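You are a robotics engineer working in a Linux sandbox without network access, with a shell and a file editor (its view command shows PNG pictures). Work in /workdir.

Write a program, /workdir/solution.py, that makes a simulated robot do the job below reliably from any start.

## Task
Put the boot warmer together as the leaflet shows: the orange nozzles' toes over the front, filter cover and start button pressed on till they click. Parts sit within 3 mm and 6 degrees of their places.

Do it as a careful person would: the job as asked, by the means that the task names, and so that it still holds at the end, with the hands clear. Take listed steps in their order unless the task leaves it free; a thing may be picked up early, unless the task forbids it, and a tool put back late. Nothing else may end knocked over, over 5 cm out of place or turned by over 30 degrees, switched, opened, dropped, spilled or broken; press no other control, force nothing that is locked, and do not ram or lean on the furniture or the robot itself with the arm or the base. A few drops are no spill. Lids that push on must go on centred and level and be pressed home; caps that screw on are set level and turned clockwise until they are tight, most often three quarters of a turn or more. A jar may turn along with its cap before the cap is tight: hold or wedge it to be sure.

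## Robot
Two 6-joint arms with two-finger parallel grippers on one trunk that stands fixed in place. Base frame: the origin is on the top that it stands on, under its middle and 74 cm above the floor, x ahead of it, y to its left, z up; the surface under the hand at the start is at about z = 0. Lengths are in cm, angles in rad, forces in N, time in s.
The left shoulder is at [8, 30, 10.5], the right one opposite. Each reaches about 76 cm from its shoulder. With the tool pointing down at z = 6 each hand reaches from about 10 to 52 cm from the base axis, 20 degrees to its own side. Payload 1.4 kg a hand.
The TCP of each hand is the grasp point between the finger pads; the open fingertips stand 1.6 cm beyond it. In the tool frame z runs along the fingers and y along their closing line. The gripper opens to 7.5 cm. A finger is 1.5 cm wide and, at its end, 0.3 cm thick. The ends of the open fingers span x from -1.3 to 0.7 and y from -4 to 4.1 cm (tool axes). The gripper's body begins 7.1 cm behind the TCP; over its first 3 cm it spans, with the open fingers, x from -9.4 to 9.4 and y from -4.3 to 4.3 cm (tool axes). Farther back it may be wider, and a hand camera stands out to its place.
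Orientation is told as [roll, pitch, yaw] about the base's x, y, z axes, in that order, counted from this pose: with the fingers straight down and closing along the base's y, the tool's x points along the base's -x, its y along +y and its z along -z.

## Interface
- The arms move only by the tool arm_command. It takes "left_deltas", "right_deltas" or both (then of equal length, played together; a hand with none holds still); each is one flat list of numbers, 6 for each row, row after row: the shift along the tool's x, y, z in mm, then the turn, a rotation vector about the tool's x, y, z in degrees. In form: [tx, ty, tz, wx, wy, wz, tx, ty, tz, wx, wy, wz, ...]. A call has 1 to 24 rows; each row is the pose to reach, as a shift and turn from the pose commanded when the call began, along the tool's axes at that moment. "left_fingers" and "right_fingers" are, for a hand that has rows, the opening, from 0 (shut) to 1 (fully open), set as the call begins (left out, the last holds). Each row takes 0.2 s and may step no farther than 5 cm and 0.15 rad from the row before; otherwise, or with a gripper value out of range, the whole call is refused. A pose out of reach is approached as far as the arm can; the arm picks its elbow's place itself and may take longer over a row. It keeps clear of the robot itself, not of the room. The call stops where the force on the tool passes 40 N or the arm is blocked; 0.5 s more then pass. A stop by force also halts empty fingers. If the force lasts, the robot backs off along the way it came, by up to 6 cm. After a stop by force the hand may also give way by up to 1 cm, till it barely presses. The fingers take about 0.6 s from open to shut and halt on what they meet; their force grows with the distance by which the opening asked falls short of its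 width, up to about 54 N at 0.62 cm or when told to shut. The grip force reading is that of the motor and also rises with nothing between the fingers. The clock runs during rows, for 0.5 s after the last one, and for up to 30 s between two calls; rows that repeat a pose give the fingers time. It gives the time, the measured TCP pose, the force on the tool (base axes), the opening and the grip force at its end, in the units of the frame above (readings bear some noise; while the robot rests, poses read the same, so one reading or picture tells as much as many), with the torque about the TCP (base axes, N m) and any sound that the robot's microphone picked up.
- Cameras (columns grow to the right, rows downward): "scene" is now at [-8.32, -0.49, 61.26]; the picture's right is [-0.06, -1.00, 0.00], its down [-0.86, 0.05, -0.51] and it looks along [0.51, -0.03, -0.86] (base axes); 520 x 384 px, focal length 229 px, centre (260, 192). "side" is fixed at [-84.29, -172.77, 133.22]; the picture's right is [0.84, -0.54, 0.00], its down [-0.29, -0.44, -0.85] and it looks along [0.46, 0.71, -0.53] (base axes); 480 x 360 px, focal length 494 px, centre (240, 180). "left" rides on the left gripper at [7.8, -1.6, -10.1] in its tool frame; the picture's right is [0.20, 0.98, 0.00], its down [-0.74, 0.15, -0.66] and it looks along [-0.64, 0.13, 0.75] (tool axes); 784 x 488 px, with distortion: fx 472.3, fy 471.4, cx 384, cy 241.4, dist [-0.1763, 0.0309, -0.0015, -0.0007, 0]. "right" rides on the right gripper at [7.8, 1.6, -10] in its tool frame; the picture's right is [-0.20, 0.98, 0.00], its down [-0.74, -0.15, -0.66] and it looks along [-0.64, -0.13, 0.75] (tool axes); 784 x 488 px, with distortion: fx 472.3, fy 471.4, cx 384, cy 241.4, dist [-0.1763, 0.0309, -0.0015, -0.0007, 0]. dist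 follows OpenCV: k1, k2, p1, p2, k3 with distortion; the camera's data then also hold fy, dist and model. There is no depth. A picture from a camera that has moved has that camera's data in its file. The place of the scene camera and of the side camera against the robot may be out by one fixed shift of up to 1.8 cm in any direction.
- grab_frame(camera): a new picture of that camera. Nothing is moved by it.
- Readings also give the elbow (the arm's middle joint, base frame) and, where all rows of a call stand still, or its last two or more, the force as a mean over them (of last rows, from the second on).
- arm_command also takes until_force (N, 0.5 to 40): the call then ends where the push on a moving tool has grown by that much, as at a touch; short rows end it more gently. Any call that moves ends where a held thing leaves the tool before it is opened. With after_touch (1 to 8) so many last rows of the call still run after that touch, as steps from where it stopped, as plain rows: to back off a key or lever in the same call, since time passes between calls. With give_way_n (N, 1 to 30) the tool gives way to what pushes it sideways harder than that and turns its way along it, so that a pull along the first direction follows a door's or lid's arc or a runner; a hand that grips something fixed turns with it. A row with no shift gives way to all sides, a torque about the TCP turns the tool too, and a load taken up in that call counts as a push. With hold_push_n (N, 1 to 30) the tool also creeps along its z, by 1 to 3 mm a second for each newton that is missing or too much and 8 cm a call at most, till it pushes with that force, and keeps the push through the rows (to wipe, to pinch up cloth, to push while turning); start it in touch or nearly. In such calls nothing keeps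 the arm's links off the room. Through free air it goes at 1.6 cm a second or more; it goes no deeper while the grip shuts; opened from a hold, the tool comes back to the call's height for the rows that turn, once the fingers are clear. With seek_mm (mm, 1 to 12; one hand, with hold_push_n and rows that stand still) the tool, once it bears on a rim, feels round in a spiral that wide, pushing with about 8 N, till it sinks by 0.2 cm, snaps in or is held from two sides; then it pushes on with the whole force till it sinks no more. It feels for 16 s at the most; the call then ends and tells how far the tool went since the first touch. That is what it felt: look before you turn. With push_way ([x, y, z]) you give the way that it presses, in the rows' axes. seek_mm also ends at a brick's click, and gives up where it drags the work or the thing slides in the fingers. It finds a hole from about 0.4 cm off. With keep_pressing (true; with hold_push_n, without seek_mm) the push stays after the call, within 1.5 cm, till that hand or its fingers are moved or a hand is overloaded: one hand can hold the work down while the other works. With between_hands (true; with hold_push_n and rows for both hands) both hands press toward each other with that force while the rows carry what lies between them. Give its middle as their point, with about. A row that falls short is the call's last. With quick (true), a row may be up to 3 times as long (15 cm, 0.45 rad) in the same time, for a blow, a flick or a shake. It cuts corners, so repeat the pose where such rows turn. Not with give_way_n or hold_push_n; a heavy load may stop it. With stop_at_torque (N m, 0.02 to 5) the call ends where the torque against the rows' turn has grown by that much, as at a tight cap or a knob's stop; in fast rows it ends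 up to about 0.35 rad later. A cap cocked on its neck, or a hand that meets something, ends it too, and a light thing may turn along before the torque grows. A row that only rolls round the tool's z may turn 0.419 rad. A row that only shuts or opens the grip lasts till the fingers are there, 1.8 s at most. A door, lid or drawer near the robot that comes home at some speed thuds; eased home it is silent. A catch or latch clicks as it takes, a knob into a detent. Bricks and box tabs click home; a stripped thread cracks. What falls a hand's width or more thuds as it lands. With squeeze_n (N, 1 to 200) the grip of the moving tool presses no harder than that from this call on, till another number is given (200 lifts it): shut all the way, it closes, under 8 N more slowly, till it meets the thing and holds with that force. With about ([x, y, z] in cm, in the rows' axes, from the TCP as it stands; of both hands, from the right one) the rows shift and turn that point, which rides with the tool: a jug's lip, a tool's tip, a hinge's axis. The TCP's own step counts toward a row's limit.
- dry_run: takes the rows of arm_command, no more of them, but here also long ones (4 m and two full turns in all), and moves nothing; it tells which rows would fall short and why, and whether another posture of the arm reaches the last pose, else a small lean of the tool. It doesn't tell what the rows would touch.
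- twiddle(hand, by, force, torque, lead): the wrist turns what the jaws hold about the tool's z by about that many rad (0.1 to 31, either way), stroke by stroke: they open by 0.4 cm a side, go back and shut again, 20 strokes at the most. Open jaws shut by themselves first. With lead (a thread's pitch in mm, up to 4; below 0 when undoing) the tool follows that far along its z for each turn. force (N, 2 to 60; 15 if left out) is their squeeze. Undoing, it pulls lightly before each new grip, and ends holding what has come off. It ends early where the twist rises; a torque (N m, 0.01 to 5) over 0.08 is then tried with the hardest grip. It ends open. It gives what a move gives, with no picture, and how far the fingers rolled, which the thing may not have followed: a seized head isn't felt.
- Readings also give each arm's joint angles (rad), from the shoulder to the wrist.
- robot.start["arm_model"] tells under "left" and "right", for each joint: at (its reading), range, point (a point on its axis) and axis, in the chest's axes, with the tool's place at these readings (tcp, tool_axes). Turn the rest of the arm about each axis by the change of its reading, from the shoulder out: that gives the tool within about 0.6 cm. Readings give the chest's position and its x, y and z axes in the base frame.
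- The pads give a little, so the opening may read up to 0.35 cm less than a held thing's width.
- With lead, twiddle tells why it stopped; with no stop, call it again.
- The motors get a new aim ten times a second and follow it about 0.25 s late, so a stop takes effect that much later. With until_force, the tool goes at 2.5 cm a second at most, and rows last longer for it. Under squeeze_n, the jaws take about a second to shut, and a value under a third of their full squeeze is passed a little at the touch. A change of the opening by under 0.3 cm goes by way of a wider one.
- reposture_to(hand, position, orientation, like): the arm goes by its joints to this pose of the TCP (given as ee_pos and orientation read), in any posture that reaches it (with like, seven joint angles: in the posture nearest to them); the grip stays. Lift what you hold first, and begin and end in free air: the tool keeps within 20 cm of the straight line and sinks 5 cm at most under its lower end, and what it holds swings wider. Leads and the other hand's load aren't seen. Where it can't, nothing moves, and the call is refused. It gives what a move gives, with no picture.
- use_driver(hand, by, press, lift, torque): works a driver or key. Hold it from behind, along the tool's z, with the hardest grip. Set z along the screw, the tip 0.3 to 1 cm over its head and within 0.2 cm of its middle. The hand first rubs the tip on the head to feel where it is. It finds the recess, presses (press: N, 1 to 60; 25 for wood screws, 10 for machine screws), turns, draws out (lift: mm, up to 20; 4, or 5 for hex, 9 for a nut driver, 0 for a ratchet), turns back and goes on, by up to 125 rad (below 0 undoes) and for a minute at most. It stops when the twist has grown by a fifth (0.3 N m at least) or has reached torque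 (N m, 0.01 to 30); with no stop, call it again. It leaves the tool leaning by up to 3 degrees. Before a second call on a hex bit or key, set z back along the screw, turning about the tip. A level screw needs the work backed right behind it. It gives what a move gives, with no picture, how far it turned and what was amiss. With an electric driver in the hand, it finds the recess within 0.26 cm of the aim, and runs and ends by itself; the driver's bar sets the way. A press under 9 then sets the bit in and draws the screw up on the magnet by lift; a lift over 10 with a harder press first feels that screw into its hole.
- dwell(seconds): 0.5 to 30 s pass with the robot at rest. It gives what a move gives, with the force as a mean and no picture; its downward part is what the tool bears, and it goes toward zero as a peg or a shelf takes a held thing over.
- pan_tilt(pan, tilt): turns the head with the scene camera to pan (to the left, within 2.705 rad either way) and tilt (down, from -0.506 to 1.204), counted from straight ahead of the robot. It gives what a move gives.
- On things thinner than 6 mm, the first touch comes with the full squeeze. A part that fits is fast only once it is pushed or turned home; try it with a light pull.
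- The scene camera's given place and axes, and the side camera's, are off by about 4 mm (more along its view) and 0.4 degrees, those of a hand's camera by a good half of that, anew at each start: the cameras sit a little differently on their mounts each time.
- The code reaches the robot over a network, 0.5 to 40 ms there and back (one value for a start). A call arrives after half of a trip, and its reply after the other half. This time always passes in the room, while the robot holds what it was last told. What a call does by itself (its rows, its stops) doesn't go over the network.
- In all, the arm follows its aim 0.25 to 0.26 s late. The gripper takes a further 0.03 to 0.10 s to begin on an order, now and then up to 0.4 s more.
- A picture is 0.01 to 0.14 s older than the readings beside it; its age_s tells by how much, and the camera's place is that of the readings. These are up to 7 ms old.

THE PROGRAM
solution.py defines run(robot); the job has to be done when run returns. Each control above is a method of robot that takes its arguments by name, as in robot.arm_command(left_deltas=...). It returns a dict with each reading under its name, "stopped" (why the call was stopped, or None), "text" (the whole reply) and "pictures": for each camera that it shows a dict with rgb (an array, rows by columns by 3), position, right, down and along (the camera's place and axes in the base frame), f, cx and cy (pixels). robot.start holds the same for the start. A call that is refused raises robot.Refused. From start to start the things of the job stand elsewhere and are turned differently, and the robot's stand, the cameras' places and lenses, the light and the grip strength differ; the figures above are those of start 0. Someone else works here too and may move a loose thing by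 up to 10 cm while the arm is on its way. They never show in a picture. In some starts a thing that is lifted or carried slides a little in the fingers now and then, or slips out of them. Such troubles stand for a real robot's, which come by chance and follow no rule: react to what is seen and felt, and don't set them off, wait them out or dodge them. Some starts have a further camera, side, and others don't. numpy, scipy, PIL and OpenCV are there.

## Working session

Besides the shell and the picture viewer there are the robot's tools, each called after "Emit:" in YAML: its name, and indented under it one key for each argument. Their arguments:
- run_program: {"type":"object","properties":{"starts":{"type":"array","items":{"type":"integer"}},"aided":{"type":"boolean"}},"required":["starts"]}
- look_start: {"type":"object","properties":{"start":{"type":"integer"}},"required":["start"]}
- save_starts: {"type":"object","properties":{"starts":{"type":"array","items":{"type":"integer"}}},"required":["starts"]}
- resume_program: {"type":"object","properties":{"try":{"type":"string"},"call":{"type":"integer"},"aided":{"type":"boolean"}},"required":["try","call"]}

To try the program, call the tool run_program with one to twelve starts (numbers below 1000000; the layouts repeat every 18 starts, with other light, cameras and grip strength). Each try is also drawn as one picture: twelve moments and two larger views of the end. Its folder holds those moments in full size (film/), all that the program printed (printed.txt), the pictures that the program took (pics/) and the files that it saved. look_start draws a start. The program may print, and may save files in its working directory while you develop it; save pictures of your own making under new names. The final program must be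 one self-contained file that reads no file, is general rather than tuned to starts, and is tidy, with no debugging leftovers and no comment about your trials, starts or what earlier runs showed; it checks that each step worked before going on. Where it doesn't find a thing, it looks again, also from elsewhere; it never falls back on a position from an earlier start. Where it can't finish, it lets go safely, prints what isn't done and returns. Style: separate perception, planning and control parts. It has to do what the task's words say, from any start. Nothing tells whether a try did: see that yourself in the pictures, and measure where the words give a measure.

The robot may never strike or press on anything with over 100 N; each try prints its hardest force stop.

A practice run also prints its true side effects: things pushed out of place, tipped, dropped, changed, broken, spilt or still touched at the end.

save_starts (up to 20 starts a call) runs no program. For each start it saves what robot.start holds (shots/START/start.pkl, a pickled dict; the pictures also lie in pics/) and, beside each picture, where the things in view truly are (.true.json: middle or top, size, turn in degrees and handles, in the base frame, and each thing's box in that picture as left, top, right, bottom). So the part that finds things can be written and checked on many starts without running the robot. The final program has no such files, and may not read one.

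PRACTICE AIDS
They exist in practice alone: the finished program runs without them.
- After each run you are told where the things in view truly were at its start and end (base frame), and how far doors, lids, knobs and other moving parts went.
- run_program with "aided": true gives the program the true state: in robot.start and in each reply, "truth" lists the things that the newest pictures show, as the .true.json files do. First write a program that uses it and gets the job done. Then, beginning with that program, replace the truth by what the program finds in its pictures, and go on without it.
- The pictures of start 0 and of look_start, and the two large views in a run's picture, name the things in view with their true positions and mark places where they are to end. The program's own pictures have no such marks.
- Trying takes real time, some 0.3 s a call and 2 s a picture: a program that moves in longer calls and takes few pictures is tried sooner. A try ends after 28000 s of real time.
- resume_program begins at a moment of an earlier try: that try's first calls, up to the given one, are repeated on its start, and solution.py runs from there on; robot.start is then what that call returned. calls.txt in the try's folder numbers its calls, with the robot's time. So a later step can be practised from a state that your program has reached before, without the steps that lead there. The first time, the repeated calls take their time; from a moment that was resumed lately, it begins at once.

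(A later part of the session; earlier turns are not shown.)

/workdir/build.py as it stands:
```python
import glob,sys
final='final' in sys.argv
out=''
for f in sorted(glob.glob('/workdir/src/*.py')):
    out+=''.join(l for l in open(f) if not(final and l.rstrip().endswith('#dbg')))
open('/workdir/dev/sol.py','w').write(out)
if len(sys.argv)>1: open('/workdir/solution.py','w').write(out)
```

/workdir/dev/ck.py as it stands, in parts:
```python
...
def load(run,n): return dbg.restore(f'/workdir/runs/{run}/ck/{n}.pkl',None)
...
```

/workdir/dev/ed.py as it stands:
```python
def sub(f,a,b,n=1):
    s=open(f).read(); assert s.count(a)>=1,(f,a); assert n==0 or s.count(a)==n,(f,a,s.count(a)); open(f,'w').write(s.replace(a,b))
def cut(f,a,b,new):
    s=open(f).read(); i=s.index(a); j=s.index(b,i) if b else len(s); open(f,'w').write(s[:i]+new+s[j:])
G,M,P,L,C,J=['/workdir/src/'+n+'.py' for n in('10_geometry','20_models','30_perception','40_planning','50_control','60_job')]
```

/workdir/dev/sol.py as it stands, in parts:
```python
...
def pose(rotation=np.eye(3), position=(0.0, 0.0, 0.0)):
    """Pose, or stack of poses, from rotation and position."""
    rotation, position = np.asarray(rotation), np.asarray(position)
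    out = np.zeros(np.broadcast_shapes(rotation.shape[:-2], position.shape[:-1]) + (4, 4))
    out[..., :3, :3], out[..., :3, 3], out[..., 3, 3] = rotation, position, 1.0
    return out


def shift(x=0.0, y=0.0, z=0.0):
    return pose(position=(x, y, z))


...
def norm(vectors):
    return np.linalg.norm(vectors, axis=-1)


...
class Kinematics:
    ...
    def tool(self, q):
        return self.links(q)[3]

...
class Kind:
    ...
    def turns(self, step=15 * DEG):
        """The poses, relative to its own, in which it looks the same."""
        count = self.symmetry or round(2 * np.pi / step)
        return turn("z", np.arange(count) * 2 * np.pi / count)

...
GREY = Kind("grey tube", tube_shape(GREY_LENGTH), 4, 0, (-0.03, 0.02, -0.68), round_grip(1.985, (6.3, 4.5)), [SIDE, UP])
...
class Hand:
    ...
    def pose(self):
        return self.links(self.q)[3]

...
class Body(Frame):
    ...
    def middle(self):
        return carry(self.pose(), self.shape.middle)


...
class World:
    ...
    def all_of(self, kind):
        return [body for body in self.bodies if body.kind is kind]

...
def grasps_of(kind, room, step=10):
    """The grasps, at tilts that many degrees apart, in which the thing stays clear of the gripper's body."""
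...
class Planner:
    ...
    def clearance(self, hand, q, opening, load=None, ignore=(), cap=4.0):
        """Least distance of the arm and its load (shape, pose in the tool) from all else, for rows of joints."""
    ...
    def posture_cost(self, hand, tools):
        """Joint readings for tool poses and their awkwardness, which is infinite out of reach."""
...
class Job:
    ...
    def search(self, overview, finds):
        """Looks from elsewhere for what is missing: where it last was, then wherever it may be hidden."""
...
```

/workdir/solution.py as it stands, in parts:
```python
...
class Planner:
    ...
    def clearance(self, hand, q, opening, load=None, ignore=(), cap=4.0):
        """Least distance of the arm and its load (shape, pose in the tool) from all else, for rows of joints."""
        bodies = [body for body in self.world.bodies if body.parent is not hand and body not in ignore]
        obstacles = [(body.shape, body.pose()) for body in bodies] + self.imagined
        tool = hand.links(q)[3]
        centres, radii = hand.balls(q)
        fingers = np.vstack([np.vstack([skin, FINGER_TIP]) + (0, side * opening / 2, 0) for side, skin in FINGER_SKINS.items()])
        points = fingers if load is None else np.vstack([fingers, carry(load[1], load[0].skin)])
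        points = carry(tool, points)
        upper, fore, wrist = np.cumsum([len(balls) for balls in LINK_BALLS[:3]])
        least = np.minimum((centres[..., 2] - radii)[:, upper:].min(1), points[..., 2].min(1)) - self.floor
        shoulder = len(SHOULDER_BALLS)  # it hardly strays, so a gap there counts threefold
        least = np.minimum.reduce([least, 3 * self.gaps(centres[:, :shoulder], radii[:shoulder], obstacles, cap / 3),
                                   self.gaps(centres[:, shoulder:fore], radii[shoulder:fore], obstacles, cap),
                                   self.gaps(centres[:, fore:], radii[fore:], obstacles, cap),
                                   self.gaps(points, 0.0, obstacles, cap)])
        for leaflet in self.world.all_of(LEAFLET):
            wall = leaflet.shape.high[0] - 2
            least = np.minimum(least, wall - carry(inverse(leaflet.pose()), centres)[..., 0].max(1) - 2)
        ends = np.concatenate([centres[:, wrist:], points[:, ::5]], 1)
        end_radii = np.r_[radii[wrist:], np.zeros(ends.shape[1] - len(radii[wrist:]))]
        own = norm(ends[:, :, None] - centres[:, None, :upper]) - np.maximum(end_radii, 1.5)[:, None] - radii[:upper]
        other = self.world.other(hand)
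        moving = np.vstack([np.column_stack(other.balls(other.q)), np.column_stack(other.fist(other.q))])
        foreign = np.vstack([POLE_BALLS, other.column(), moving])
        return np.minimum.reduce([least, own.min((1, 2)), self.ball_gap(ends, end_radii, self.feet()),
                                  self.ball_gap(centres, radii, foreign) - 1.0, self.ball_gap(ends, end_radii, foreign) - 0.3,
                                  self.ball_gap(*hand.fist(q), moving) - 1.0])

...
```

```bash
cd /workdir/dev; sed -n '262,275p;360,372p' ../runs/016_start124/log.txt | cut -c1-200; cat ck.py; cat > t_a.py <<'EOF'
from ck import *
job=load('016_start124',241)
W=job.world; PL=job.planner
for h in W.hands: h.barred=[]
b=min(W.all_of(GREY),key=lambda b:norm(b.middle()-[14.4,-33.4,5]))
for room,step in((2.2,10),(1.1,5)):
  gr=grasps_of(GREY,room,step); out=[]
  for h in W.hands:
    for g in gr:
        tools=b.pose()@GREY.turns()@g.tool
        poses=np.array([tools@shift(z=-k) for k in(0,3.25,6.5)]+[shift(z=k)@tools for k in (1.2,3.5)])
        q,c=PL.posture_cost(h,poses); ok=np.isfinite(c.max(0))
        for i in np.nonzero(ok)[0]:
            gap=PL.clearance(h,q[:,i],g.wide+.4,None,[b],2.5)
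            out.append((gap.min(),h.name,np.round(gap,1),np.round(c[:,i].max(),1),np.round(np.degrees(np.arccos(-g.tool[2,2]))),np.round(g.tool[2,3],1),np.round(q[0,i],2)))
  out.sort(key=lambda o:-o[0])
  for o in out[:8]: print(*o[1:])
  print('left best',[o[1:] for o in out if o[1]=='left'][:2])
EOF
python3 t_a.py
```

```text
#234 LOOK 76 right pan:0.89/0.1 grey:0.92/0.8 grey:0.89/0.7 grey:0.93/0.7 | err base[-0.02 -0.21 -0.14]t0/0.1
CHECKPOINT 234
#235 404 r n11 [ 35.09 -43.65  36.77] lag [ 0.13  0.03 -0.22] [0.4 0.2 0.3] F [ 1  1 -1] o5.3 g0   
#236 LOOK 77 scene base:0.84/0.4 pan:0.91/0.8 grey:0.90/0.6 cover:0.87/1.0 grey:0.91/1.0 black:0.88/1.0 grey:0.88/1.0 grey:0.92/1.0 orang:0.85/1.0 black:0.93/0.2 teal:0.94/1.0 orang:0.93/1.0 teal:1.00
TRANSFER grey tube right at [ 14.4 -33.5   0. ] -> slot [ 42.6 -12.3   5.4] lean 0 tilt 10 wide 6.2 cost 2.0 real 401s
#237 410 r n18 [ 14.83 -34.8   10.81] lag [ 0.08 -0.18 -0.07] [-0.5 -0.1  0.6] F [0 0 0] o6.2 g0 {'fingers': 0.82}  
#238 LOOK 78 right base:0.96/0.1 grey:0.80/1.0 black:0.99/0.3 orang:0.72/0.2 teal:1.00/0.6 | err base[-0.05 -0.29 -0.14]t0/0.1
#239 412 r n5 [ 14.51 -33.89   8.01] lag [0. 0. 0.] [0. 0. 0.] F [ 0 -2  1] o6.2 g0   
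#240 LOOK 79 right base:0.96/0.1 grey:0.84/1.0 black:1.00/0.1 teal:0.90/0.3 | err base[-0.05 -0.29 -0.14]t0/0.1
#241 414 r n4 [ 14.5  -33.9    7.85] lag [0. 0. 0.] [0. 0. 0.] F [-1  1  1] o6.2 g0   
SETBACK the right arm was held up
CHECKPOINT 241
#242 416 r n8 [ 14.78 -34.48  12.49] lag [-0.05  0.18 -0.32] [ 0.3 -0.  -0.1] F [0 1 0] o6.2 g0   
#243 420 r n18 [ 34.87 -43.7   36.33] lag [-0.05 -0.04 -0.6 ] [ 1.   0.3 -0.2] F [-1 -1 -1] o6.2 g0   
#304 606 r n9 [ 14.75 -34.29  13.29] lag [ 0.19  0.04 -0.32] [-0.2 -0.3 -0.4] F [ 1  1 -2] o5.1 g0   
#305 610 r n18 [ 34.89 -43.59  36.38] lag [ 0.06  0.08 -0.49] [ 0.5  0.5 -0.4] F [ 0  0 -2] o5.1 g0   
#306 LOOK 104 scene base:0.88/0.4 pan:0.92/0.8 grey:0.94/0.6 cover:0.87/1.0 grey:0.91/1.0 black:0.88/1.0 grey:0.88/1.0 grey:0.94/1.0 orang:0.85/1.0 black:0.91/0.2 teal:0.93/1.0 orang:0.94/1.0 teal:1.0
TRANSFER grey tube right at [ 14.4 -33.4   0. ] -> slot [ 42.5 -12.4   5.4] lean 0 tilt 10 wide 6.2 cost 18.0 real 641s
#307 626 r n17 [ 15.16 -34.42  10.77] lag [ 0.18 -0.09 -0.14] [-0.6 -0.2  0.1] F [-2  0 -2] o6.2 g0 {'fingers': 0.82}  
#308 LOOK 105 right base:1.00/0.1 grey:0.79/1.0 orang:0.85/0.3 butto:0.89/0.5 | err base[-0.07 -0.3  -0.14]t0/0.2
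#309 628 r n5 [ 14.46 -33.64   7.09] lag [-0.   -0.02 -0.04] [-0.1  0.3  0.1] F [0 0 1] o6.2 g0   
#310 LOOK 106 right base:1.00/0.0 grey:0.86/1.0 orang:0.77/0.1 | err base[-0.07 -0.3  -0.14]t0/0.2
#311 630 r n4 [ 14.48 -33.25   4.49] lag [ 0.09  0.06 -0.08] [-0.1 -0.1 -0.2] F [-2  1 -1] o6.2 g0   
#312 631 r n2 [ 14.41 -33.25   4.43] lag [ 0.1   0.18 -0.18] [ 0.2  0.1 -0.2] F [3 0 2] o6.2 g0   
#313 632 r n2 [ 14.46 -33.36   4.46] lag [ 0.17  0.19 -0.25] [ 0.4  0.1 -0.2] F [0 2 0] o6.2 g0   
#314 634 r n3 [ 14.45 -33.47   4.51] lag [ 0.15  0.07 -0.2 ] [ 0.2 -0.  -0.1] F [0 1 1] o3.87 g35 {'n': 40, 'fingers': 0.0}  
#315 635 r n4 [ 14.41 -33.37   7.88] lag [ 0.11  0.16 -0.34] [ 0.3  0.  -0. ] F [ 0  1 -1] o3.87 g34   
import os; os.environ['NOSAVE']='1'
import sol,dbg,pickle,cv2,numpy as np,time,sys
from sol import *
dbg.G.update(vars(sol)); dbg.LOG[0]=open('/dev/null','w')
def load(run,n): return dbg.restore(f'/workdir/runs/{run}/ck/{n}.pkl',None)
def show(W):
    for b in W.bodies: print(b.kind.name,np.round(b.middle(),1),round(np.degrees(lean_of(b.pose()))),'lost'*b.lost,'seated'*b.seated,end='; ')
    print([np.round(h.column()[0,:3],1) for h in W.hands])
right [0.  0.8 1.3 0.3 0.2] 0.3 10.0 4.5 [-0.7  -0.43  2.51  1.16  1.53  0.27]
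right [-0.5 -0.3  0.3 -0.5 -0.3] 0.3 0.0 4.5 [-0.63 -0.64  2.55  1.15  1.58  0.35]
right [-0.6 -0.1  0.3 -0.7 -0.6] 0.4 10.0 4.5 [-0.83 -0.47  2.52  1.17  1.51  0.41]
right [-1.5  0.1  1.5 -1.2  0.1] 0.3 10.0 4.5 [-0.57 -0.41  2.49  1.16  1.55  0.14]
right [-1.6 -1.4 -1.  -1.4 -0.8] 0.4 10.0 4.5 [-0.51 -0.84  2.6   1.16  1.65  0.46]
right [-1.8 -1.1 -0.3 -1.6 -1.1] 0.4 0.0 4.5 [-0.72 -0.66  2.56  1.17  1.58  0.51]
right [-2.1 -0.8  0.9 -1.7 -0.7] 0.3 0.0 4.5 [-0.53 -0.62  2.55  1.14  1.57  0.18]
right [-2.1 -0.4  0.9 -1.8 -0.4] 0.4 10.0 4.5 [-0.05 -0.45  2.52  1.17  1.63 -0.38]
left best [('left', array([-5.9, -5.9, -5.9, -5.6, -6.4]), np.float64(0.1), np.float64(90.0), np.float64(4.5), array([ 1.52,  0.89,  1.7 , -1.05,  1.85, -0.03])), ('left', array([-5.9, -5.9, -5.9, -5.6, -6.4]), np.float64(0.0), np.float64(90.0), np.float64(4.5), array([ 1.42,  0.88,  1.73, -1.07,  1.49, -0.03]))]
right [0.1 1.5 1.8 0.4 0.6] 0.4 15.0 4.5 [-0.72 -0.33  2.48  1.17  1.51  0.25]
right [0.  0.9 1.4 0.3 0.4] 0.3 10.0 4.5 [-0.7  -0.43  2.51  1.16  1.53  0.27]
right [-0.1  0.4  1.1  0.1  0.1] 0.3 5.0 4.5 [-0.67 -0.53  2.53  1.16  1.55  0.31]
right [-0.4 -0.1  0.6 -0.4 -0.1] 0.3 0.0 4.5 [-0.63 -0.64  2.55  1.15  1.58  0.35]
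right [-0.4  0.1  0.5 -0.4 -0.4] 0.4 10.0 4.5 [-0.83 -0.47  2.52  1.17  1.51  0.41]
right [-0.9 -0.3  0.2 -0.8 -0.6] 0.4 5.0 4.5 [-0.78 -0.56  2.54  1.17  1.54  0.45]
right [-1.  -0.6 -0.  -0.8 -0.4] 0.3 5.0 4.5 [-0.58 -0.74  2.58  1.15  1.61  0.39]
right [-1.2  0.6  1.8 -0.8  0.3] 0.4 15.0 4.5 [-0.58 -0.31  2.47  1.17  1.54  0.13]
left best [('left', array([-5.9, -5.9, -5.9, -5.6, -6.4]), np.float64(0.1), np.float64(90.0), np.float64(4.5), array([ 1.52,  0.89,  1.7 , -1.05,  1.85, -0.03])), ('left', array([-5.9, -5.9, -5.9, -5.6, -6.4]), np.float64(0.0), np.float64(90.0), np.float64(4.5), array([ 1.42,  0.88,  1.73, -1.07,  1.49, -0.03]))]
```

```bash
cd /workdir/dev; python3 - <<'EOF'
from ed import *
sub(L,"np.maximum(end_radii, 1.5)[:, None]","np.maximum(end_radii, 1.0)[:, None]")
EOF
cd ..; python3 build.py final; cd dev; (python3 t_plan.py 16 > p0.txt 2>&1 & python3 t_plan.py 4 > p1.txt 2>&1; wait); cat p0.txt p1.txt; grep -c dbg ../solution.py
```

```text
16 46s(11) dri:r15/5.7 ced:r10/0.0 air:r10/0.0 sta:r40/1.3 fil:r20/0.2 gre:r20/0.0 gre:r40/0.2 gre:r60/0.8 gre:r15/4.3 tea:r30/0.2 tea:r40/0.5 bla:r30/0.2 bla:r30/0.3 ora:r40/0.6 ora>T:l10/3.7 ora:r40/0.3
4 42s(9) dri:l5/3.1 air:l10/0.0 ced:r30/0.1 fil>T:r0/3.3 fil:l10/0.2 sta:l20/0.0 gre:l20/0.0 gre:l20/0.1 gre:r40/0.2 gre:r30/0.1 tea:l30/0.1 tea:r40/0.2 bla:l30/0.1 bla:r40/0.2 ora:l40/0.7 ora:r50/0.9
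0
```

Emit:
run_program:
  starts: [132,133]

```text
start 132: the program ran to its end; ended at 699 s after 418 calls; force stops 0; side effects: none; picture: runs/017_start132/film.png
truly, at the start (base frame, cm): boot warmer base middle [18.9, 4.1, 3.6], turned 80.0 degrees; drip pan middle [31.9, 25.7, 0.8], turned -2.0 degrees; long grey tube middle [61.3, 41.6, 5.2], turned 158.0 degrees; long grey tube middle [33.1, 52.9, 5.2], turned -170.0 degrees; long grey tube middle [51.8, -32.8, 5.2], turned 90.0 degrees; long grey tube middle [40.8, 1.1, 5.2], turned -144.0 degrees; short black tube middle [41.5, 14.5, 3.7], turned 22.0 degrees; orange boot nozzle middle [24.6, 34.6, 3.2], turned -95.0 degrees; teal glove nozzle middle [37.5, 40.4, 3.4], turned 48.0 degrees; short black tube middle [41.1, -37.1, 3.7], turned 103.0 degrees; orange boot nozzle middle [41.4, -27.7, 3.2], turned -97.0 degrees; teal glove nozzle middle [40.9, -6.0, 3.4], turned -64.0 degrees; air filter middle [32.7, -16.5, 1.6], turned -119.0 degrees; cedar cartridge middle [14.6, -22.6, 1.6], turned -115.0 degrees; filter cover middle [23.2, -28.3, 1.9], turned 13.0 degrees; start button middle [29.7, 41.4, 0.9], turned -120.0 degrees
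truly, at the end (base frame, cm): boot warmer base middle [18.9, 4.1, 3.6], turned 80.0 degrees; drip pan middle [14.7, 4.9, 5.8], turned -100.0 degrees; long grey tube middle [12.9, -5.8, 10.6], turned 57.0 degrees; long grey tube middle [14.2, 1.3, 10.6], turned 83.0 degrees; long grey tube middle [15.4, 8.4, 10.6], turned 170.0 degrees; long grey tube middle [16.6, 15.5, 10.6], turned -106.0 degrees; short black tube middle [16.7, 15.5, 17.6], turned 10.0 degrees; orange boot nozzle middle [14.2, -6.1, 22.6], turned 80.0 degrees; teal glove nozzle middle [14.2, 1.3, 17.3], turned -53.0 degrees; short black tube middle [12.9, -5.8, 17.6], turned -166.0 degrees; orange boot nozzle middle [18.0, 15.3, 22.6], turned 79.0 degrees; teal glove nozzle middle [15.4, 8.3, 17.3], turned -91.0 degrees; air filter middle [22.0, -5.8, 6.6], turned -91.0 degrees; cedar cartridge middle [22.8, -1.3, 6.6], turned -169.0 degrees; filter cover middle [22.4, -3.6, 6.9], turned 80.0 degrees; start button middle [25.5, 12.6, 5.9], turned 130.0 degrees
The boot warmer is put together.

start 133: the program ran to its end; ended at 728 s after 434 calls; force stops 0; side effects: none; picture: runs/017_start133/film.png
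truly, at the start (base frame, cm): boot warmer base middle [35.8, 5.6, 3.6], turned -90.0 degrees; drip pan middle [37.6, 28.8, 0.8], turned 0.0 degrees; long grey tube middle [11.6, 12.7, 5.2], turned -112.0 degrees; long grey tube middle [25.9, 49.6, 5.2], turned -22.0 degrees; long grey tube middle [18.2, 3.5, 5.2], turned -48.0 degrees; long grey tube middle [10.7, -5.8, 5.2], turned -57.0 degrees; short black tube middle [46.0, 44.2, 3.7], turned 9.0 degrees; orange boot nozzle middle [17.6, 34.7, 3.2], turned -98.0 degrees; teal glove nozzle middle [45.6, 38.2, 3.4], turned -93.0 degrees; short black tube middle [49.1, -18.2, 3.7], turned 51.0 degrees; orange boot nozzle middle [29.8, -22.6, 3.2], turned -30.0 degrees; teal glove nozzle middle [40.2, -18.3, 3.4], turned 130.0 degrees; air filter middle [19.1, -15.8, 1.6], turned -73.0 degrees; cedar cartridge middle [21.5, -28.4, 1.6], turned 90.0 degrees; filter cover middle [37.7, -37.7, 1.9], turned -93.0 degrees; start button middle [33.5, 41.5, 0.9], turned 3.0 degrees
truly, at the end (base frame, cm): boot warmer base middle [35.8, 5.6, 3.6], turned -90.0 degrees; drip pan middle [39.9, 5.6, 5.8], turned -90.0 degrees; long grey tube middle [40.0, -5.2, 10.6], turned 174.0 degrees; long grey tube middle [40.0, 16.3, 10.6], turned -96.0 degrees; long grey tube middle [40.0, 2.0, 10.6], turned -42.0 degrees; long grey tube middle [40.1, 9.1, 10.6], turned -30.0 degrees; short black tube middle [40.0, 16.4, 17.6], turned -51.0 degrees; orange boot nozzle middle [38.8, -5.3, 22.6], turned -89.0 degrees; teal glove nozzle middle [40.0, 2.0, 17.3], turned -154.0 degrees; short black tube middle [40.0, -5.3, 17.6], turned 80.0 degrees; orange boot nozzle middle [38.7, 16.4, 22.6], turned -90.0 degrees; teal glove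 nozzle middle [40.1, 9.1, 17.3], turned 134.0 degrees; air filter middle [31.0, 14.7, 6.6], turned -10.0 degrees; cedar cartridge middle [31.1, 10.3, 6.6], turned -171.0 degrees; filter cover middle [31.0, 12.6, 6.9], turned 90.0 degrees; start button middle [30.8, -3.9, 5.9], turned -90.0 degrees
The boot warmer is put together.
```

```bash
cd /workdir; ls runs/017_start132 runs/017_start132/film; cat runs/017_start132/printed.txt; head -5 runs/017_start132/calls.txt; du -sh runs; df -h /workdir | tail -1; cp solution.py dev/fallback_017.py
```

```text
runs/017_start132:
calls.txt
film
film.png
pics
printed.txt
solution.py

runs/017_start132/film:
00_0s.png
01_51s.png
02_95s.png
03_131s.png
04_198s.png
05_283s.png
06_381s.png
07_456s.png
08_527s.png
09_591s.png
10_663s.png
11_699s.png
The boot warmer is put together.
1 1.0 s arm_command
2 3.1 s arm_command
3 4.1 s arm_command
4 6.2 s arm_command
5 8.7 s arm_command
1.9G	runs
/dev/vda        252G  3.4G   78G   5% /
```

View /workdir/runs/017_start132/film.png

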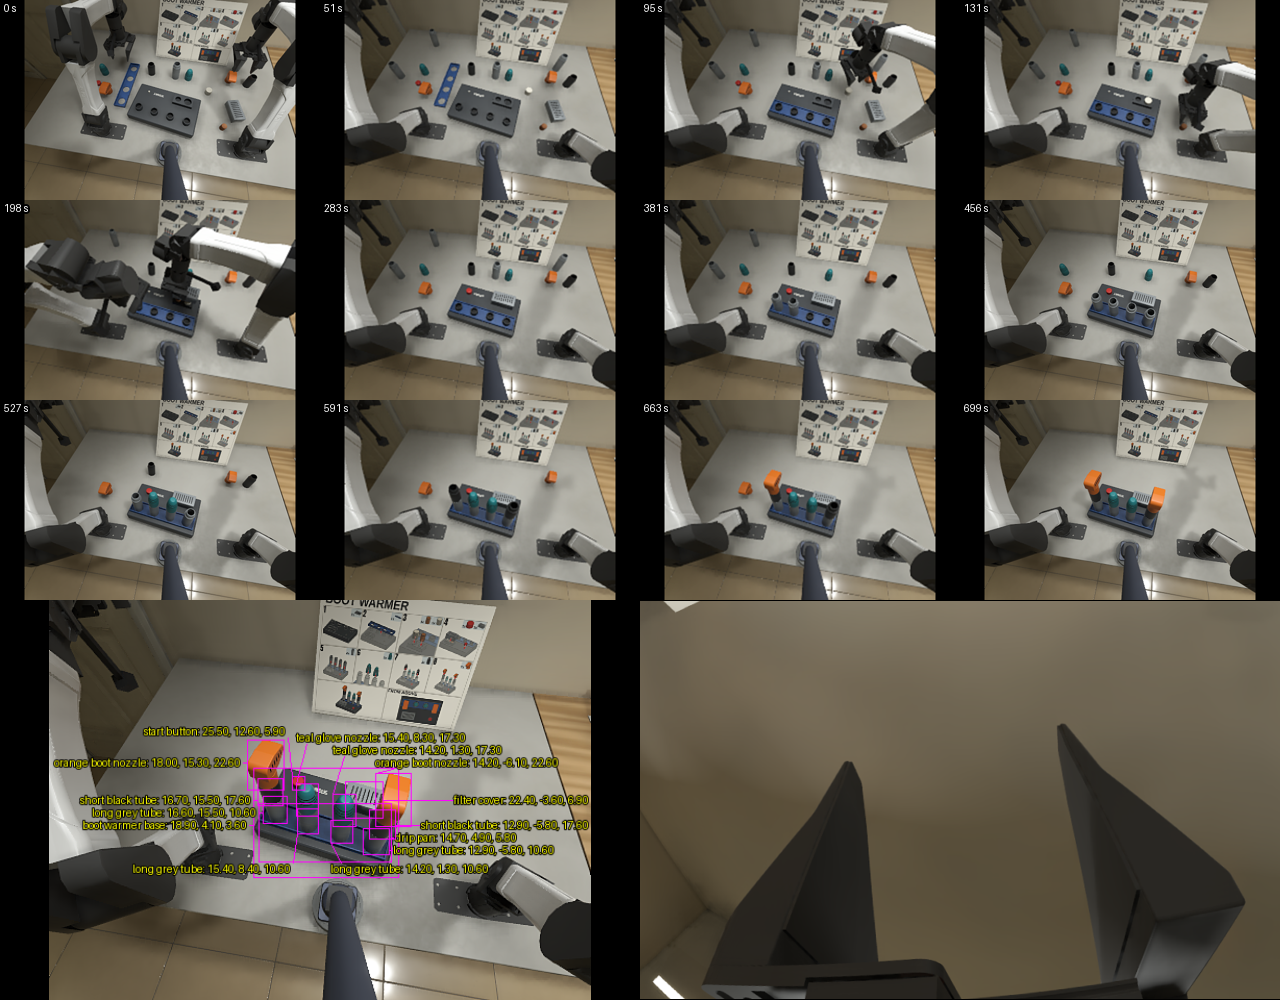

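```bash
cd /workdir; python3 - <<'EOF'
import pickle
f=open('runs/016_start131/looks.pkl','rb')
while True:
    try: d=pickle.load(f)
    except EOFError: break
print(d['cam']); 
for t in d['truth'][:3]+d['truth'][7:8]: print(t)
EOF
```

```text
scene
{'name': 'boot warmer base', 'centre': [28.0, -20.6, 3.6], 'size': [30.0, 18.0, 7.2], 'yaw': 7.0, 'tilt': 0, 'foot_top_z': [0.0, 7.2]}
{'name': 'drip pan', 'centre': [27.6, -16.5, 5.8], 'size': [28.0, 5.6, 1.6], 'yaw': 7.0, 'tilt': 0, 'foot_top_z': [5.0, 6.6]}
{'name': 'long grey tube', 'centre': [16.8, -17.7, 10.6], 'size': [4.0, 4.0, 10.3], 'yaw': -71.0, 'tilt': 0, 'foot_top_z': [5.4, 15.7]}
{'name': 'orange boot nozzle', 'centre': [17.0, -19.0, 22.6], 'size': [4.0, 6.6, 6.4], 'yaw': 7.0, 'tilt': 0, 'foot_top_z': [19.4, 25.8]}
```

```bash
cd /workdir; cat > dev/vd.py <<'EOF'
# verdict from the last true state of an aided run, or from pasted 'truly, at the end' text on stdin
import sys,pickle,re,numpy as np
SP=[(x,4.2) for x in(-10.8,-3.6,3.6,10.8)]
SEATS={'drip pan':[(0,4.2,5.8)],'long grey tube':[(x,y,10.55) for x,y in SP],'teal glove nozzle':[(x,y,17.3) for x,y in SP[1:3]],
'short black tube':[(x,y,17.55) for x,y in SP[::3]],'orange boot nozzle':[(x,y-1.3,22.6) for x,y in SP[::3]],'air filter':[(-9.1,-4.8,6.6)],'cedar cartridge':[(-4.7,-4.8,6.6)],'filter cover':[(-7,-4.8,6.9)],'start button':[(9.5,-5,5.9)]}
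def verdict(T):
    b=[t for t in T if t['name']=='boot warmer base'][0]; a=np.radians(b['yaw']); R=np.array([[np.cos(a),np.sin(a)],[-np.sin(a),np.cos(a)]])
    worst=0; wz=0; bad=[]; yaws=[]
    for n,seats in SEATS.items():
        c=[t for t in T if t['name']==n]
        for s in seats:
            if not c: bad.append('unseen '+n); continue
            e=[np.r_[R@(np.array(t['centre'][:2])-b['centre'][:2]),t['centre'][2]]-s for t in c]; i=np.argmin(np.linalg.norm(e,axis=1))
            d=np.linalg.norm(e[i][:2]); worst=max(worst,d); wz=max(wz,abs(e[i][2]))
            if np.linalg.norm(e[i])>0.33 or c[i].get('tilt',0)>3 or n in('filter cover','start button') and abs(e[i][2])>0.05: bad.append(f"{n} {np.round(e[i],2)} t{c[i].get('tilt')}")
            if 'orange' in n: yaws.append((c[i]['yaw']-b['yaw']+180)%360-180)
    return f"{'BAD' if bad or max(map(abs,yaws),default=9)>5 else 'OK '} xy {worst:.2f} z {wz:.2f} toes {yaws} {bad or ''}"
if __name__=='__main__':
    for run in sys.argv[1:]:
        f=open(run+'/looks.pkl','rb'); T=None
        while True:
            try: d=pickle.load(f)
            except EOFError: break
            if d['cam']=='scene': T=d['truth']
        print(run,verdict(T),'|',' '.join(open(run+'/printed.txt').read().split())[:400])
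EOF
python3 dev/vd.py runs/016*; python3 build.py dev
```

```text
runs/016_start124 OK  xy 0.19 z 0.05 toes [-2.0, 0.0]  | Setback: the right arm was held up. Setback: the right arm was held up. Setback: the right arm was held up. Setback: the right arm was held up. Setback: the right arm was held up. Setback: the right arm was held up. Setback: the right arm was held up. Setback: the right arm was held up. Setback: the right arm was held up. The boot warmer is put together.
runs/016_start126 OK  xy 0.20 z 0.05 toes [2.0, 1.0]  | The boot warmer is put together.
runs/016_start128 OK  xy 0.17 z 0.05 toes [1.0, -2.0]  | The boot warmer is put together.
runs/016_start129 OK  xy 0.27 z 0.05 toes [1.0, 1.0]  | The boot warmer is put together.
runs/016_start130 BAD xy 0.22 z 0.05 toes [0.0, 1.0] ['unseen cedar cartridge'] | Setback: the left arm was stopped in row 4 (left hand): the held thing left the tool; the commanded pose is now the measured one. The drip pan has fallen. Setback: the left arm was held up. The boot warmer is put together.
runs/016_start131 OK  xy 0.18 z 0.05 toes [0.0, 1.0]  | The boot warmer is put together.
```

Emit:
run_program:
  starts: [135,141,143,127,137,138,139,142]
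  aided: true

```text
start 135: the program ran to its end; ended at 633 s after 399 calls; force stops 0; side effects: none; picture: runs/018_start135/film.png
truly, at the start (base frame, cm): boot warmer base middle [34.5, -9.7, 3.6], turned -91.0 degrees; drip pan middle [34.2, 11.8, 0.8], turned -1.0 degrees; long grey tube middle [16.7, 31.0, 5.2], turned 81.0 degrees; long grey tube middle [2.0, 15.9, 5.2], turned 115.0 degrees; long grey tube middle [39.7, -31.6, 5.2], turned -69.0 degrees; long grey tube middle [41.6, -45.0, 5.2], turned -14.0 degrees; short black tube middle [40.0, 22.9, 3.7], turned 163.0 degrees; orange boot nozzle middle [30.0, 21.0, 3.2], turned -66.0 degrees; teal glove nozzle middle [21.0, 23.9, 3.4], turned -68.0 degrees; short black tube middle [30.8, -51.0, 3.7], turned 26.0 degrees; orange boot nozzle middle [34.2, -38.6, 3.2], turned -85.0 degrees; teal glove nozzle middle [29.6, -32.3, 3.4], turned -102.0 degrees; air filter middle [16.0, -24.9, 1.6], turned -111.0 degrees; cedar cartridge middle [6.1, -6.6, 1.6], turned -139.0 degrees; filter cover middle [19.9, -48.7, 1.9], turned -4.0 degrees; start button middle [31.3, 34.6, 0.9], turned 34.0 degrees
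truly, at the end (base frame, cm): boot warmer base middle [34.5, -9.7, 3.6], turned -91.0 degrees; drip pan middle [38.8, -9.8, 5.8], turned -91.0 degrees; long grey tube middle [38.9, 1.0, 10.6], turned 110.0 degrees; long grey tube middle [38.8, -6.2, 10.6], turned -10.0 degrees; long grey tube middle [38.6, -20.6, 10.6], turned -50.0 degrees; long grey tube middle [38.7, -13.3, 10.6], turned 3.0 degrees; short black tube middle [39.0, 1.0, 17.6], turned 128.0 degrees; orange boot nozzle middle [37.7, 1.0, 22.6], turned -90.0 degrees; teal glove nozzle middle [38.7, -13.3, 17.3], turned -114.0 degrees; short black tube middle [38.7, -20.6, 17.6], turned 67.0 degrees; orange boot nozzle middle [37.4, -20.6, 22.6], turned -91.0 degrees; teal glove nozzle middle [38.8, -6.1, 17.3], turned 171.0 degrees; air filter middle [29.8, -0.5, 6.6], turned 69.0 degrees; cedar cartridge middle [29.8, -4.9, 6.6], turned 159.0 degrees; filter cover middle [29.8, -2.6, 6.9], turned 89.0 degrees; start button middle [29.3, -19.1, 5.9], turned -14.0 degrees
The boot warmer is put together.

start 141: the program ran to its end; ended at 743 s after 453 calls; force stops 0; side effects: none; picture: runs/018_start141/film.png
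truly, at the start (base frame, cm): boot warmer base middle [34.8, -14.0, 3.6], turned -89.0 degrees; drip pan middle [45.4, 18.5, 0.8], turned 98.0 degrees; long grey tube middle [49.7, -2.0, 5.2], turned 104.0 degrees; long grey tube middle [20.1, -6.4, 5.2], turned 103.0 degrees; long grey tube middle [43.8, -38.7, 5.2], turned -156.0 degrees; long grey tube middle [20.8, -33.9, 5.2], turned -147.0 degrees; short black tube middle [14.6, 18.6, 3.7], turned -135.0 degrees; orange boot nozzle middle [14.1, 9.1, 3.2], turned -122.0 degrees; teal glove nozzle middle [22.5, 17.0, 3.4], turned -144.0 degrees; short black tube middle [56.3, -41.7, 3.7], turned 18.0 degrees; orange boot nozzle middle [34.2, -42.7, 3.2], turned 124.0 degrees; teal glove nozzle middle [35.4, -33.9, 3.4], turned -91.0 degrees; air filter middle [16.6, -23.9, 1.6], turned -80.0 degrees; cedar cartridge middle [10.9, -42.5, 1.6], turned 77.0 degrees; filter cover middle [31.1, -57.0, 1.9], turned 126.0 degrees; start button middle [35.9, 17.9, 0.9], turned 36.0 degrees
truly, at the end (base frame, cm): boot warmer base middle [34.8, -14.0, 3.6], turned -89.0 degrees; drip pan middle [39.0, -13.9, 5.8], turned 91.0 degrees; long grey tube middle [38.9, -3.2, 10.6], turned 91.0 degrees; long grey tube middle [39.2, -17.5, 10.6], turned 50.0 degrees; long grey tube middle [39.3, -24.7, 10.6], turned -128.0 degrees; long grey tube middle [39.0, -10.3, 10.6], turned -100.0 degrees; short black tube middle [39.0, -3.1, 17.6], turned 151.0 degrees; orange boot nozzle middle [38.2, -24.8, 22.6], turned -88.0 degrees; teal glove nozzle middle [39.3, -17.5, 17.3], turned 140.0 degrees; short black tube middle [39.4, -24.7, 17.6], turned 33.0 degrees; orange boot nozzle middle [37.8, -3.2, 22.6], turned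 -88.0 degrees; teal glove nozzle middle [39.0, -10.3, 17.3], turned -144.0 degrees; air filter middle [29.8, -5.0, 6.6], turned -137.0 degrees; cedar cartridge middle [30.0, -9.5, 6.6], turned 136.0 degrees; filter cover middle [29.9, -7.1, 6.9], turned -89.0 degrees; start button middle [30.1, -23.6, 5.9], turned 1.0 degrees
The boot warmer is put together.

start 143: the program ran to its end; ended at 689 s after 421 calls; force stops 0; side effects: none; picture: runs/018_start143/film.png
truly, at the start (base frame, cm): boot warmer base middle [28.9, -15.4, 3.6], turned 176.0 degrees; drip pan middle [27.2, 8.2, 0.8], turned 9.0 degrees; long grey tube middle [38.8, 21.4, 5.2], turned 1.0 degrees; long grey tube middle [9.0, 7.6, 5.2], turned 13.0 degrees; long grey tube middle [35.1, -44.6, 5.2], turned 110.0 degrees; long grey tube middle [49.3, -27.4, 5.2], turned 75.0 degrees; short black tube middle [56.6, 26.5, 3.7], turned 136.0 degrees; orange boot nozzle middle [22.1, 20.0, 3.2], turned 157.0 degrees; teal glove nozzle middle [41.0, 32.0, 3.4], turned -87.0 degrees; short black tube middle [51.2, -52.8, 3.7], turned 149.0 degrees; orange boot nozzle middle [41.8, -36.8, 3.2], turned -92.0 degrees; teal glove nozzle middle [36.7, -30.2, 3.4], turned -109.0 degrees; air filter middle [27.9, -35.2, 1.6], turned -116.0 degrees; cedar cartridge middle [43.1, -53.6, 1.6], turned 99.0 degrees; filter cover middle [25.1, -51.2, 1.9], turned 170.0 degrees; start button middle [32.5, 26.9, 0.9], turned -54.0 degrees
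truly, at the end (base frame, cm): boot warmer base middle [28.9, -15.4, 3.6], turned 176.0 degrees; drip pan middle [28.7, -19.5, 5.8], turned -4.0 degrees; long grey tube middle [17.8, -18.8, 10.6], turned -49.0 degrees; long grey tube middle [39.5, -20.3, 10.6], turned -67.0 degrees; long grey tube middle [32.3, -19.8, 10.6], turned 170.0 degrees; long grey tube middle [25.1, -19.4, 10.6], turned 88.0 degrees; short black tube middle [17.8, -18.8, 17.6], turned 71.0 degrees; orange boot nozzle middle [17.9, -17.6, 22.6], turned 176.0 degrees; teal glove nozzle middle [32.3, -19.8, 17.3], turned -152.0 degrees; short black tube middle [39.5, -20.4, 17.6], turned 157.0 degrees; orange boot nozzle middle [39.5, -19.0, 22.6], turned 178.0 degrees; teal glove nozzle middle [25.1, -19.4, 17.3], turned -113.0 degrees; air filter middle [38.4, -11.2, 6.6], turned -77.0 degrees; cedar cartridge middle [33.9, -11.0, 6.6], turned 147.0 degrees; filter cover middle [36.2, -11.1, 6.9], turned 176.0 degrees; start button middle [19.8, -9.8, 5.9], turned -147.0 degrees
The boot warmer is put together.

start 127: the program ran to its end; ended at 761 s after 452 calls; force stops 0; side effects: none; picture: runs/018_start127/film.png
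truly, at the start (base frame, cm): boot warmer base middle [34.3, 18.4, 3.6], turned 167.0 degrees; drip pan middle [41.3, 38.7, 0.8], turned -2.0 degrees; long grey tube middle [46.4, 48.1, 5.2], turned 176.0 degrees; long grey tube middle [14.7, 61.9, 5.2], turned 14.0 degrees; long grey tube middle [48.3, -5.2, 5.2], turned 18.0 degrees; long grey tube middle [34.6, 2.4, 5.2], turned -92.0 degrees; short black tube middle [33.5, 64.7, 3.7], turned 137.0 degrees; teal glove nozzle middle [22.6, 51.0, 3.4], turned -91.0 degrees; short black tube middle [30.8, -21.3, 3.7], turned -166.0 degrees; orange boot nozzle middle [26.0, -14.6, 3.2], turned -104.0 degrees; teal glove nozzle middle [41.5, -7.2, 3.4], turned -170.0 degrees; air filter middle [20.1, 1.4, 1.6], turned -96.0 degrees; cedar cartridge middle [48.1, 1.0, 1.6], turned 35.0 degrees; filter cover middle [44.5, -21.5, 1.9], turned 173.0 degrees; start button middle [26.0, 57.4, 0.9], turned -128.0 degrees; leaflet middle [63.7, 10.5, 13.3], turned -88.0 degrees
truly, at the end (base frame, cm): boot warmer base middle [34.3, 18.4, 3.6], turned 167.0 degrees; drip pan middle [33.4, 14.3, 5.8], turned -13.0 degrees; long grey tube middle [29.8, 15.1, 10.6], turned 129.0 degrees; long grey tube middle [43.9, 11.9, 10.6], turned -88.0 degrees; long grey tube middle [22.8, 16.7, 10.6], turned 66.0 degrees; long grey tube middle [36.9, 13.5, 10.6], turned -78.0 degrees; short black tube middle [44.0, 12.0, 17.6], turned 93.0 degrees; orange boot nozzle middle [23.2, 18.0, 22.6], turned 168.0 degrees; teal glove nozzle middle [29.8, 15.0, 17.3], turned 173.0 degrees; short black tube middle [22.9, 16.7, 17.6], turned -136.0 degrees; orange boot nozzle middle [44.3, 13.2, 22.6], turned 168.0 degrees; teal glove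 nozzle middle [36.9, 13.5, 17.3], turned -167.0 degrees; air filter middle [44.3, 21.1, 6.6], turned -46.0 degrees; cedar cartridge middle [39.9, 22.1, 6.6], turned 119.0 degrees; filter cover middle [42.1, 21.6, 6.9], turned -12.0 degrees; start button middle [26.1, 25.4, 5.9], turned 175.0 degrees
truly, parts that move: light switch rocker turns from -7 (shut) to 7 (open) degrees: 7 at the start, 7 to 7 on the way, 7 at the end
Setback: the drip pan has moved.
The boot warmer is put together.

start 137: the program ran to its end; ended at 641 s after 388 calls; force stops 0; side effects: none; picture: runs/018_start137/film.png
truly, at the start (base frame, cm): boot warmer base middle [34.4, -3.3, 3.6], turned -89.0 degrees; drip pan middle [16.3, -8.1, 0.8], turned -103.0 degrees; long grey tube middle [49.1, 35.4, 5.2], turned 97.0 degrees; long grey tube middle [49.5, 42.9, 5.2], turned -127.0 degrees; long grey tube middle [49.1, -17.1, 5.2], turned -100.0 degrees; long grey tube middle [51.2, -49.1, 5.2], turned -175.0 degrees; short black tube middle [51.2, 24.7, 3.7], turned 171.0 degrees; orange boot nozzle middle [23.0, 25.3, 3.2], turned -55.0 degrees; teal glove nozzle middle [38.3, 35.9, 3.4], turned -93.0 degrees; short black tube middle [44.0, -29.8, 3.7], turned 157.0 degrees; orange boot nozzle middle [26.3, -33.6, 3.2], turned -104.0 degrees; teal glove nozzle middle [34.6, -23.6, 3.4], turned -90.0 degrees; air filter middle [22.7, -26.3, 1.6], turned -84.0 degrees; cedar cartridge middle [48.9, -39.7, 1.6], turned 178.0 degrees; filter cover middle [42.3, -40.0, 1.9], turned 94.0 degrees; start button middle [38.2, 30.2, 0.9], turned -85.0 degrees
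truly, at the end (base frame, cm): boot warmer base middle [34.4, -3.3, 3.6], turned -89.0 degrees; drip pan middle [38.5, -3.1, 5.8], turned -89.0 degrees; long grey tube middle [38.4, 0.3, 10.6], turned 58.0 degrees; long grey tube middle [38.3, 7.6, 10.6], turned -160.0 degrees; long grey tube middle [38.8, -14.0, 10.6], turned -97.0 degrees; long grey tube middle [38.6, -6.8, 10.6], turned -79.0 degrees; short black tube middle [38.3, 7.6, 17.6], turned 124.0 degrees; orange boot nozzle middle [37.6, -14.0, 22.6], turned -88.0 degrees; teal glove nozzle middle [38.5, -6.9, 17.3], turned -134.0 degrees; short black tube middle [38.9, -14.0, 17.6], turned 161.0 degrees; orange boot nozzle middle [37.1, 7.6, 22.6], turned -89.0 degrees; teal glove nozzle middle [38.4, 0.4, 17.3], turned -103.0 degrees; air filter middle [29.4, 5.7, 6.6], turned -23.0 degrees; filter cover middle [29.4, 3.6, 6.9], turned -89.0 degrees; start button middle [29.6, -12.9, 5.9], turned 144.0 degrees; light switch rocker middle [73.5, 30.0, 45.3], turned to 7.0 degrees (shut -7.0, open 7.0)
truly, parts that move: light switch rocker turns from -7 (shut) to 7 (open) degrees: 7 at the start, 7 to 7 on the way, 7 at the end
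The boot warmer is put together.

start 138: the program ran to its end; ended at 669 s after 410 calls; force stops 0; side effects: none; picture: runs/018_start138/film.png
truly, at the start (base frame, cm): boot warmer base middle [35.0, 16.4, 3.6], turned -91.0 degrees; drip pan middle [37.8, 36.9, 0.8], turned 0.0 degrees; long grey tube middle [58.1, 56.1, 5.2], turned -117.0 degrees; long grey tube middle [52.0, 45.2, 5.2], turned 42.0 degrees; long grey tube middle [48.0, 10.3, 5.2], turned 87.0 degrees; long grey tube middle [42.2, -3.2, 5.2], turned -1.0 degrees; short black tube middle [49.2, 23.7, 3.7], turned 102.0 degrees; orange boot nozzle middle [18.4, 39.3, 3.2], turned -108.0 degrees; teal glove nozzle middle [32.8, 46.9, 3.4], turned -116.0 degrees; short black tube middle [13.9, -3.7, 3.7], turned 76.0 degrees; orange boot nozzle middle [39.2, -12.8, 3.2], turned -115.0 degrees; teal glove nozzle middle [33.2, -4.3, 3.4], turned -131.0 degrees; air filter middle [25.4, -3.5, 1.6], turned 119.0 degrees; cedar cartridge middle [14.6, 16.2, 1.6], turned -101.0 degrees; filter cover middle [33.8, -21.5, 1.9], turned 17.0 degrees; start button middle [39.3, 55.4, 0.9], turned -67.0 degrees
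truly, at the end (base frame, cm): boot warmer base middle [35.0, 16.4, 3.6], turned -91.0 degrees; drip pan middle [39.2, 16.4, 5.8], turned -90.0 degrees; long grey tube middle [39.1, 5.5, 10.6], turned -149.0 degrees; long grey tube middle [39.4, 27.1, 10.6], turned 25.0 degrees; long grey tube middle [39.4, 20.0, 10.6], turned 90.0 degrees; long grey tube middle [39.2, 12.7, 10.6], turned 42.0 degrees; short black tube middle [39.2, 5.5, 17.6], turned 178.0 degrees; orange boot nozzle middle [38.0, 5.6, 22.6], turned -91.0 degrees; teal glove nozzle middle [39.4, 19.9, 17.3], turned -177.0 degrees; short black tube middle [39.4, 27.1, 17.6], turned 154.0 degrees; orange boot nozzle middle [38.2, 27.1, 22.6], turned -91.0 degrees; teal glove nozzle middle [39.3, 12.8, 17.3], turned -79.0 degrees; air filter middle [30.3, 25.6, 6.6], turned 147.0 degrees; cedar cartridge middle [30.2, 21.2, 6.6], turned -117.0 degrees; filter cover middle [30.3, 23.4, 6.9], turned 89.0 degrees; start button middle [29.9, 6.9, 5.9], turned -140.0 degrees
The boot warmer is put together.

start 139: the program ran to its end; ended at 802 s after 468 calls; force stops 0; side effects: none; picture: runs/018_start139/film.png
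truly, at the start (base frame, cm): boot warmer base middle [30.8, -4.4, 3.6], turned -90.0 degrees; drip pan middle [19.9, 17.7, 0.8], turned 0.0 degrees; long grey tube middle [41.6, 37.1, 5.2], turned 133.0 degrees; long grey tube middle [28.7, 40.9, 5.2], turned 74.0 degrees; long grey tube middle [44.4, -12.3, 5.2], turned 164.0 degrees; long grey tube middle [9.3, -6.1, 5.2], turned -50.0 degrees; short black tube middle [39.3, 19.2, 3.7], turned -120.0 degrees; orange boot nozzle middle [22.5, 24.6, 3.2], turned -94.0 degrees; teal glove nozzle middle [35.4, 26.9, 3.4], turned -86.0 degrees; short black tube middle [4.2, -16.1, 3.7], turned -73.0 degrees; orange boot nozzle middle [38.4, -29.0, 3.2], turned 105.0 degrees; teal glove nozzle middle [27.7, -23.9, 3.4], turned 97.0 degrees; air filter middle [14.8, -15.9, 1.6], turned -109.0 degrees; cedar cartridge middle [25.8, -38.1, 1.6], turned -52.0 degrees; filter cover middle [16.4, -46.3, 1.9], turned 83.0 degrees; start button middle [29.6, 26.5, 0.9], turned -13.0 degrees
truly, at the end (base frame, cm): boot warmer base middle [30.8, -4.4, 3.6], turned -90.0 degrees; drip pan middle [34.9, -4.5, 5.8], turned -90.0 degrees; long grey tube middle [35.0, -8.1, 10.6], turned 56.0 degrees; long grey tube middle [35.0, 6.4, 10.6], turned -16.0 degrees; long grey tube middle [35.0, -15.2, 10.6], turned 170.0 degrees; long grey tube middle [35.1, -0.8, 10.6], turned -96.0 degrees; short black tube middle [35.1, -15.2, 17.6], turned -110.0 degrees; orange boot nozzle middle [33.8, -15.2, 22.6], turned -89.0 degrees; teal glove nozzle middle [35.1, -8.0, 17.3], turned -113.0 degrees; short black tube middle [35.0, 6.4, 17.6], turned -106.0 degrees; orange boot nozzle middle [33.8, 6.4, 22.6], turned -91.0 degrees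; teal glove nozzle middle [35.1, -0.8, 17.3], turned 71.0 degrees; air filter middle [26.0, 4.6, 6.6], turned -52.0 degrees; cedar cartridge middle [26.1, 0.3, 6.6], turned 46.0 degrees; filter cover middle [26.0, 2.6, 6.9], turned -90.0 degrees; start button middle [25.8, -13.9, 5.9], turned -87.0 degrees
The boot warmer is put together.

start 142: the program ran to its end; ended at 648 s after 390 calls; force stops 0; side effects: none; picture: runs/018_start142/film.png
truly, at the start (base frame, cm): boot warmer base middle [39.1, -23.1, 3.6], turned -86.0 degrees; drip pan middle [37.8, -3.1, 0.8], turned 0.0 degrees; long grey tube middle [46.0, 7.8, 5.2], turned -54.0 degrees; long grey tube middle [52.7, 19.3, 5.2], turned 24.0 degrees; long grey tube middle [48.8, -50.2, 5.2], turned 95.0 degrees; long grey tube middle [14.4, -33.1, 5.2], turned 85.0 degrees; short black tube middle [7.8, -9.3, 3.7], turned 59.0 degrees; orange boot nozzle middle [28.9, 5.3, 3.2], turned 152.0 degrees; teal glove nozzle middle [37.1, 12.7, 3.4], turned -71.0 degrees; short black tube middle [11.7, -47.1, 3.7], turned -78.0 degrees; orange boot nozzle middle [29.2, -53.1, 3.2], turned -78.0 degrees; teal glove nozzle middle [36.6, -43.8, 3.4], turned -89.0 degrees; air filter middle [19.8, -45.1, 1.6], turned 9.0 degrees; cedar cartridge middle [25.2, -60.4, 1.6], turned -38.0 degrees; filter cover middle [41.5, -58.9, 1.9], turned -25.0 degrees; start button middle [36.3, 19.6, 0.9], turned -53.0 degrees
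truly, at the end (base frame, cm): boot warmer base middle [39.1, -23.1, 3.6], turned -86.0 degrees; drip pan middle [43.3, -22.8, 5.8], turned 93.0 degrees; long grey tube middle [43.9, -33.5, 10.6], turned -116.0 degrees; long grey tube middle [43.6, -26.5, 10.6], turned -30.0 degrees; long grey tube middle [43.1, -19.3, 10.6], turned 143.0 degrees; long grey tube middle [42.6, -12.0, 10.6], turned -75.0 degrees; short black tube middle [44.0, -33.6, 17.6], turned 3.0 degrees; orange boot nozzle middle [41.3, -12.1, 22.6], turned -86.0 degrees; teal glove nozzle middle [43.6, -26.4, 17.3], turned -146.0 degrees; short black tube middle [42.6, -12.0, 17.6], turned 22.0 degrees; orange boot nozzle middle [42.6, -33.7, 22.6], turned -86.0 degrees; teal glove nozzle middle [43.1, -19.3, 17.3], turned -102.0 degrees; air filter middle [33.7, -14.4, 6.6], turned 109.0 degrees; cedar cartridge middle [34.1, -18.7, 6.6], turned 37.0 degrees; filter cover middle [33.9, -16.4, 6.9], turned 93.0 degrees; start button middle [34.7, -32.9, 5.9], turned -81.0 degrees
Setback: the black tube has moved.
The boot warmer is put together.
```

```bash
cd /workdir; python3 dev/vd.py runs/018*; for r in runs/018*; do echo $r $(grep -c TRANSFER $r/log.txt) $(grep -c DOUBT $r/log.txt) $(python3 - <<EOF
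import re,numpy as np
m=0
for l in open('$r/log.txt'):
    x=re.search(r'F \[([^\]]*)\]',l)
    if x: m=max(m,np.linalg.norm(np.array(x.group(1).split(),float)))
print('maxF',round(m))
EOF
); done
```

```text
runs/018_start127 OK  xy 0.17 z 0.05 toes [1.0, 1.0]  | Setback: the drip pan has moved. The boot warmer is put together.
runs/018_start135 OK  xy 0.20 z 0.05 toes [1.0, 0.0]  | The boot warmer is put together.
runs/018_start137 BAD xy 0.18 z 0.05 toes [0.0, 1.0] ['unseen cedar cartridge'] | The boot warmer is put together.
runs/018_start138 OK  xy 0.29 z 0.05 toes [0.0, 0.0]  | The boot warmer is put together.
runs/018_start139 OK  xy 0.14 z 0.05 toes [-1.0, 1.0]  | The boot warmer is put together.
runs/018_start141 OK  xy 0.32 z 0.05 toes [1.0, 1.0]  | The boot warmer is put together.
runs/018_start142 OK  xy 0.16 z 0.05 toes [0.0, 0.0]  | Setback: the black tube has moved. The boot warmer is put together.
runs/018_start143 OK  xy 0.13 z 0.05 toes [2.0, 0.0]  | The boot warmer is put together.
runs/018_start127 19 0 maxF 16
runs/018_start135 15 0 maxF 17
runs/018_start137 16 0 maxF 13
runs/018_start138 16 0 maxF 15
runs/018_start139 18 0 maxF 14
runs/018_start141 17 0 maxF 15
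runs/018_start142 17 0 maxF 14
runs/018_start143 17 0 maxF 16
```

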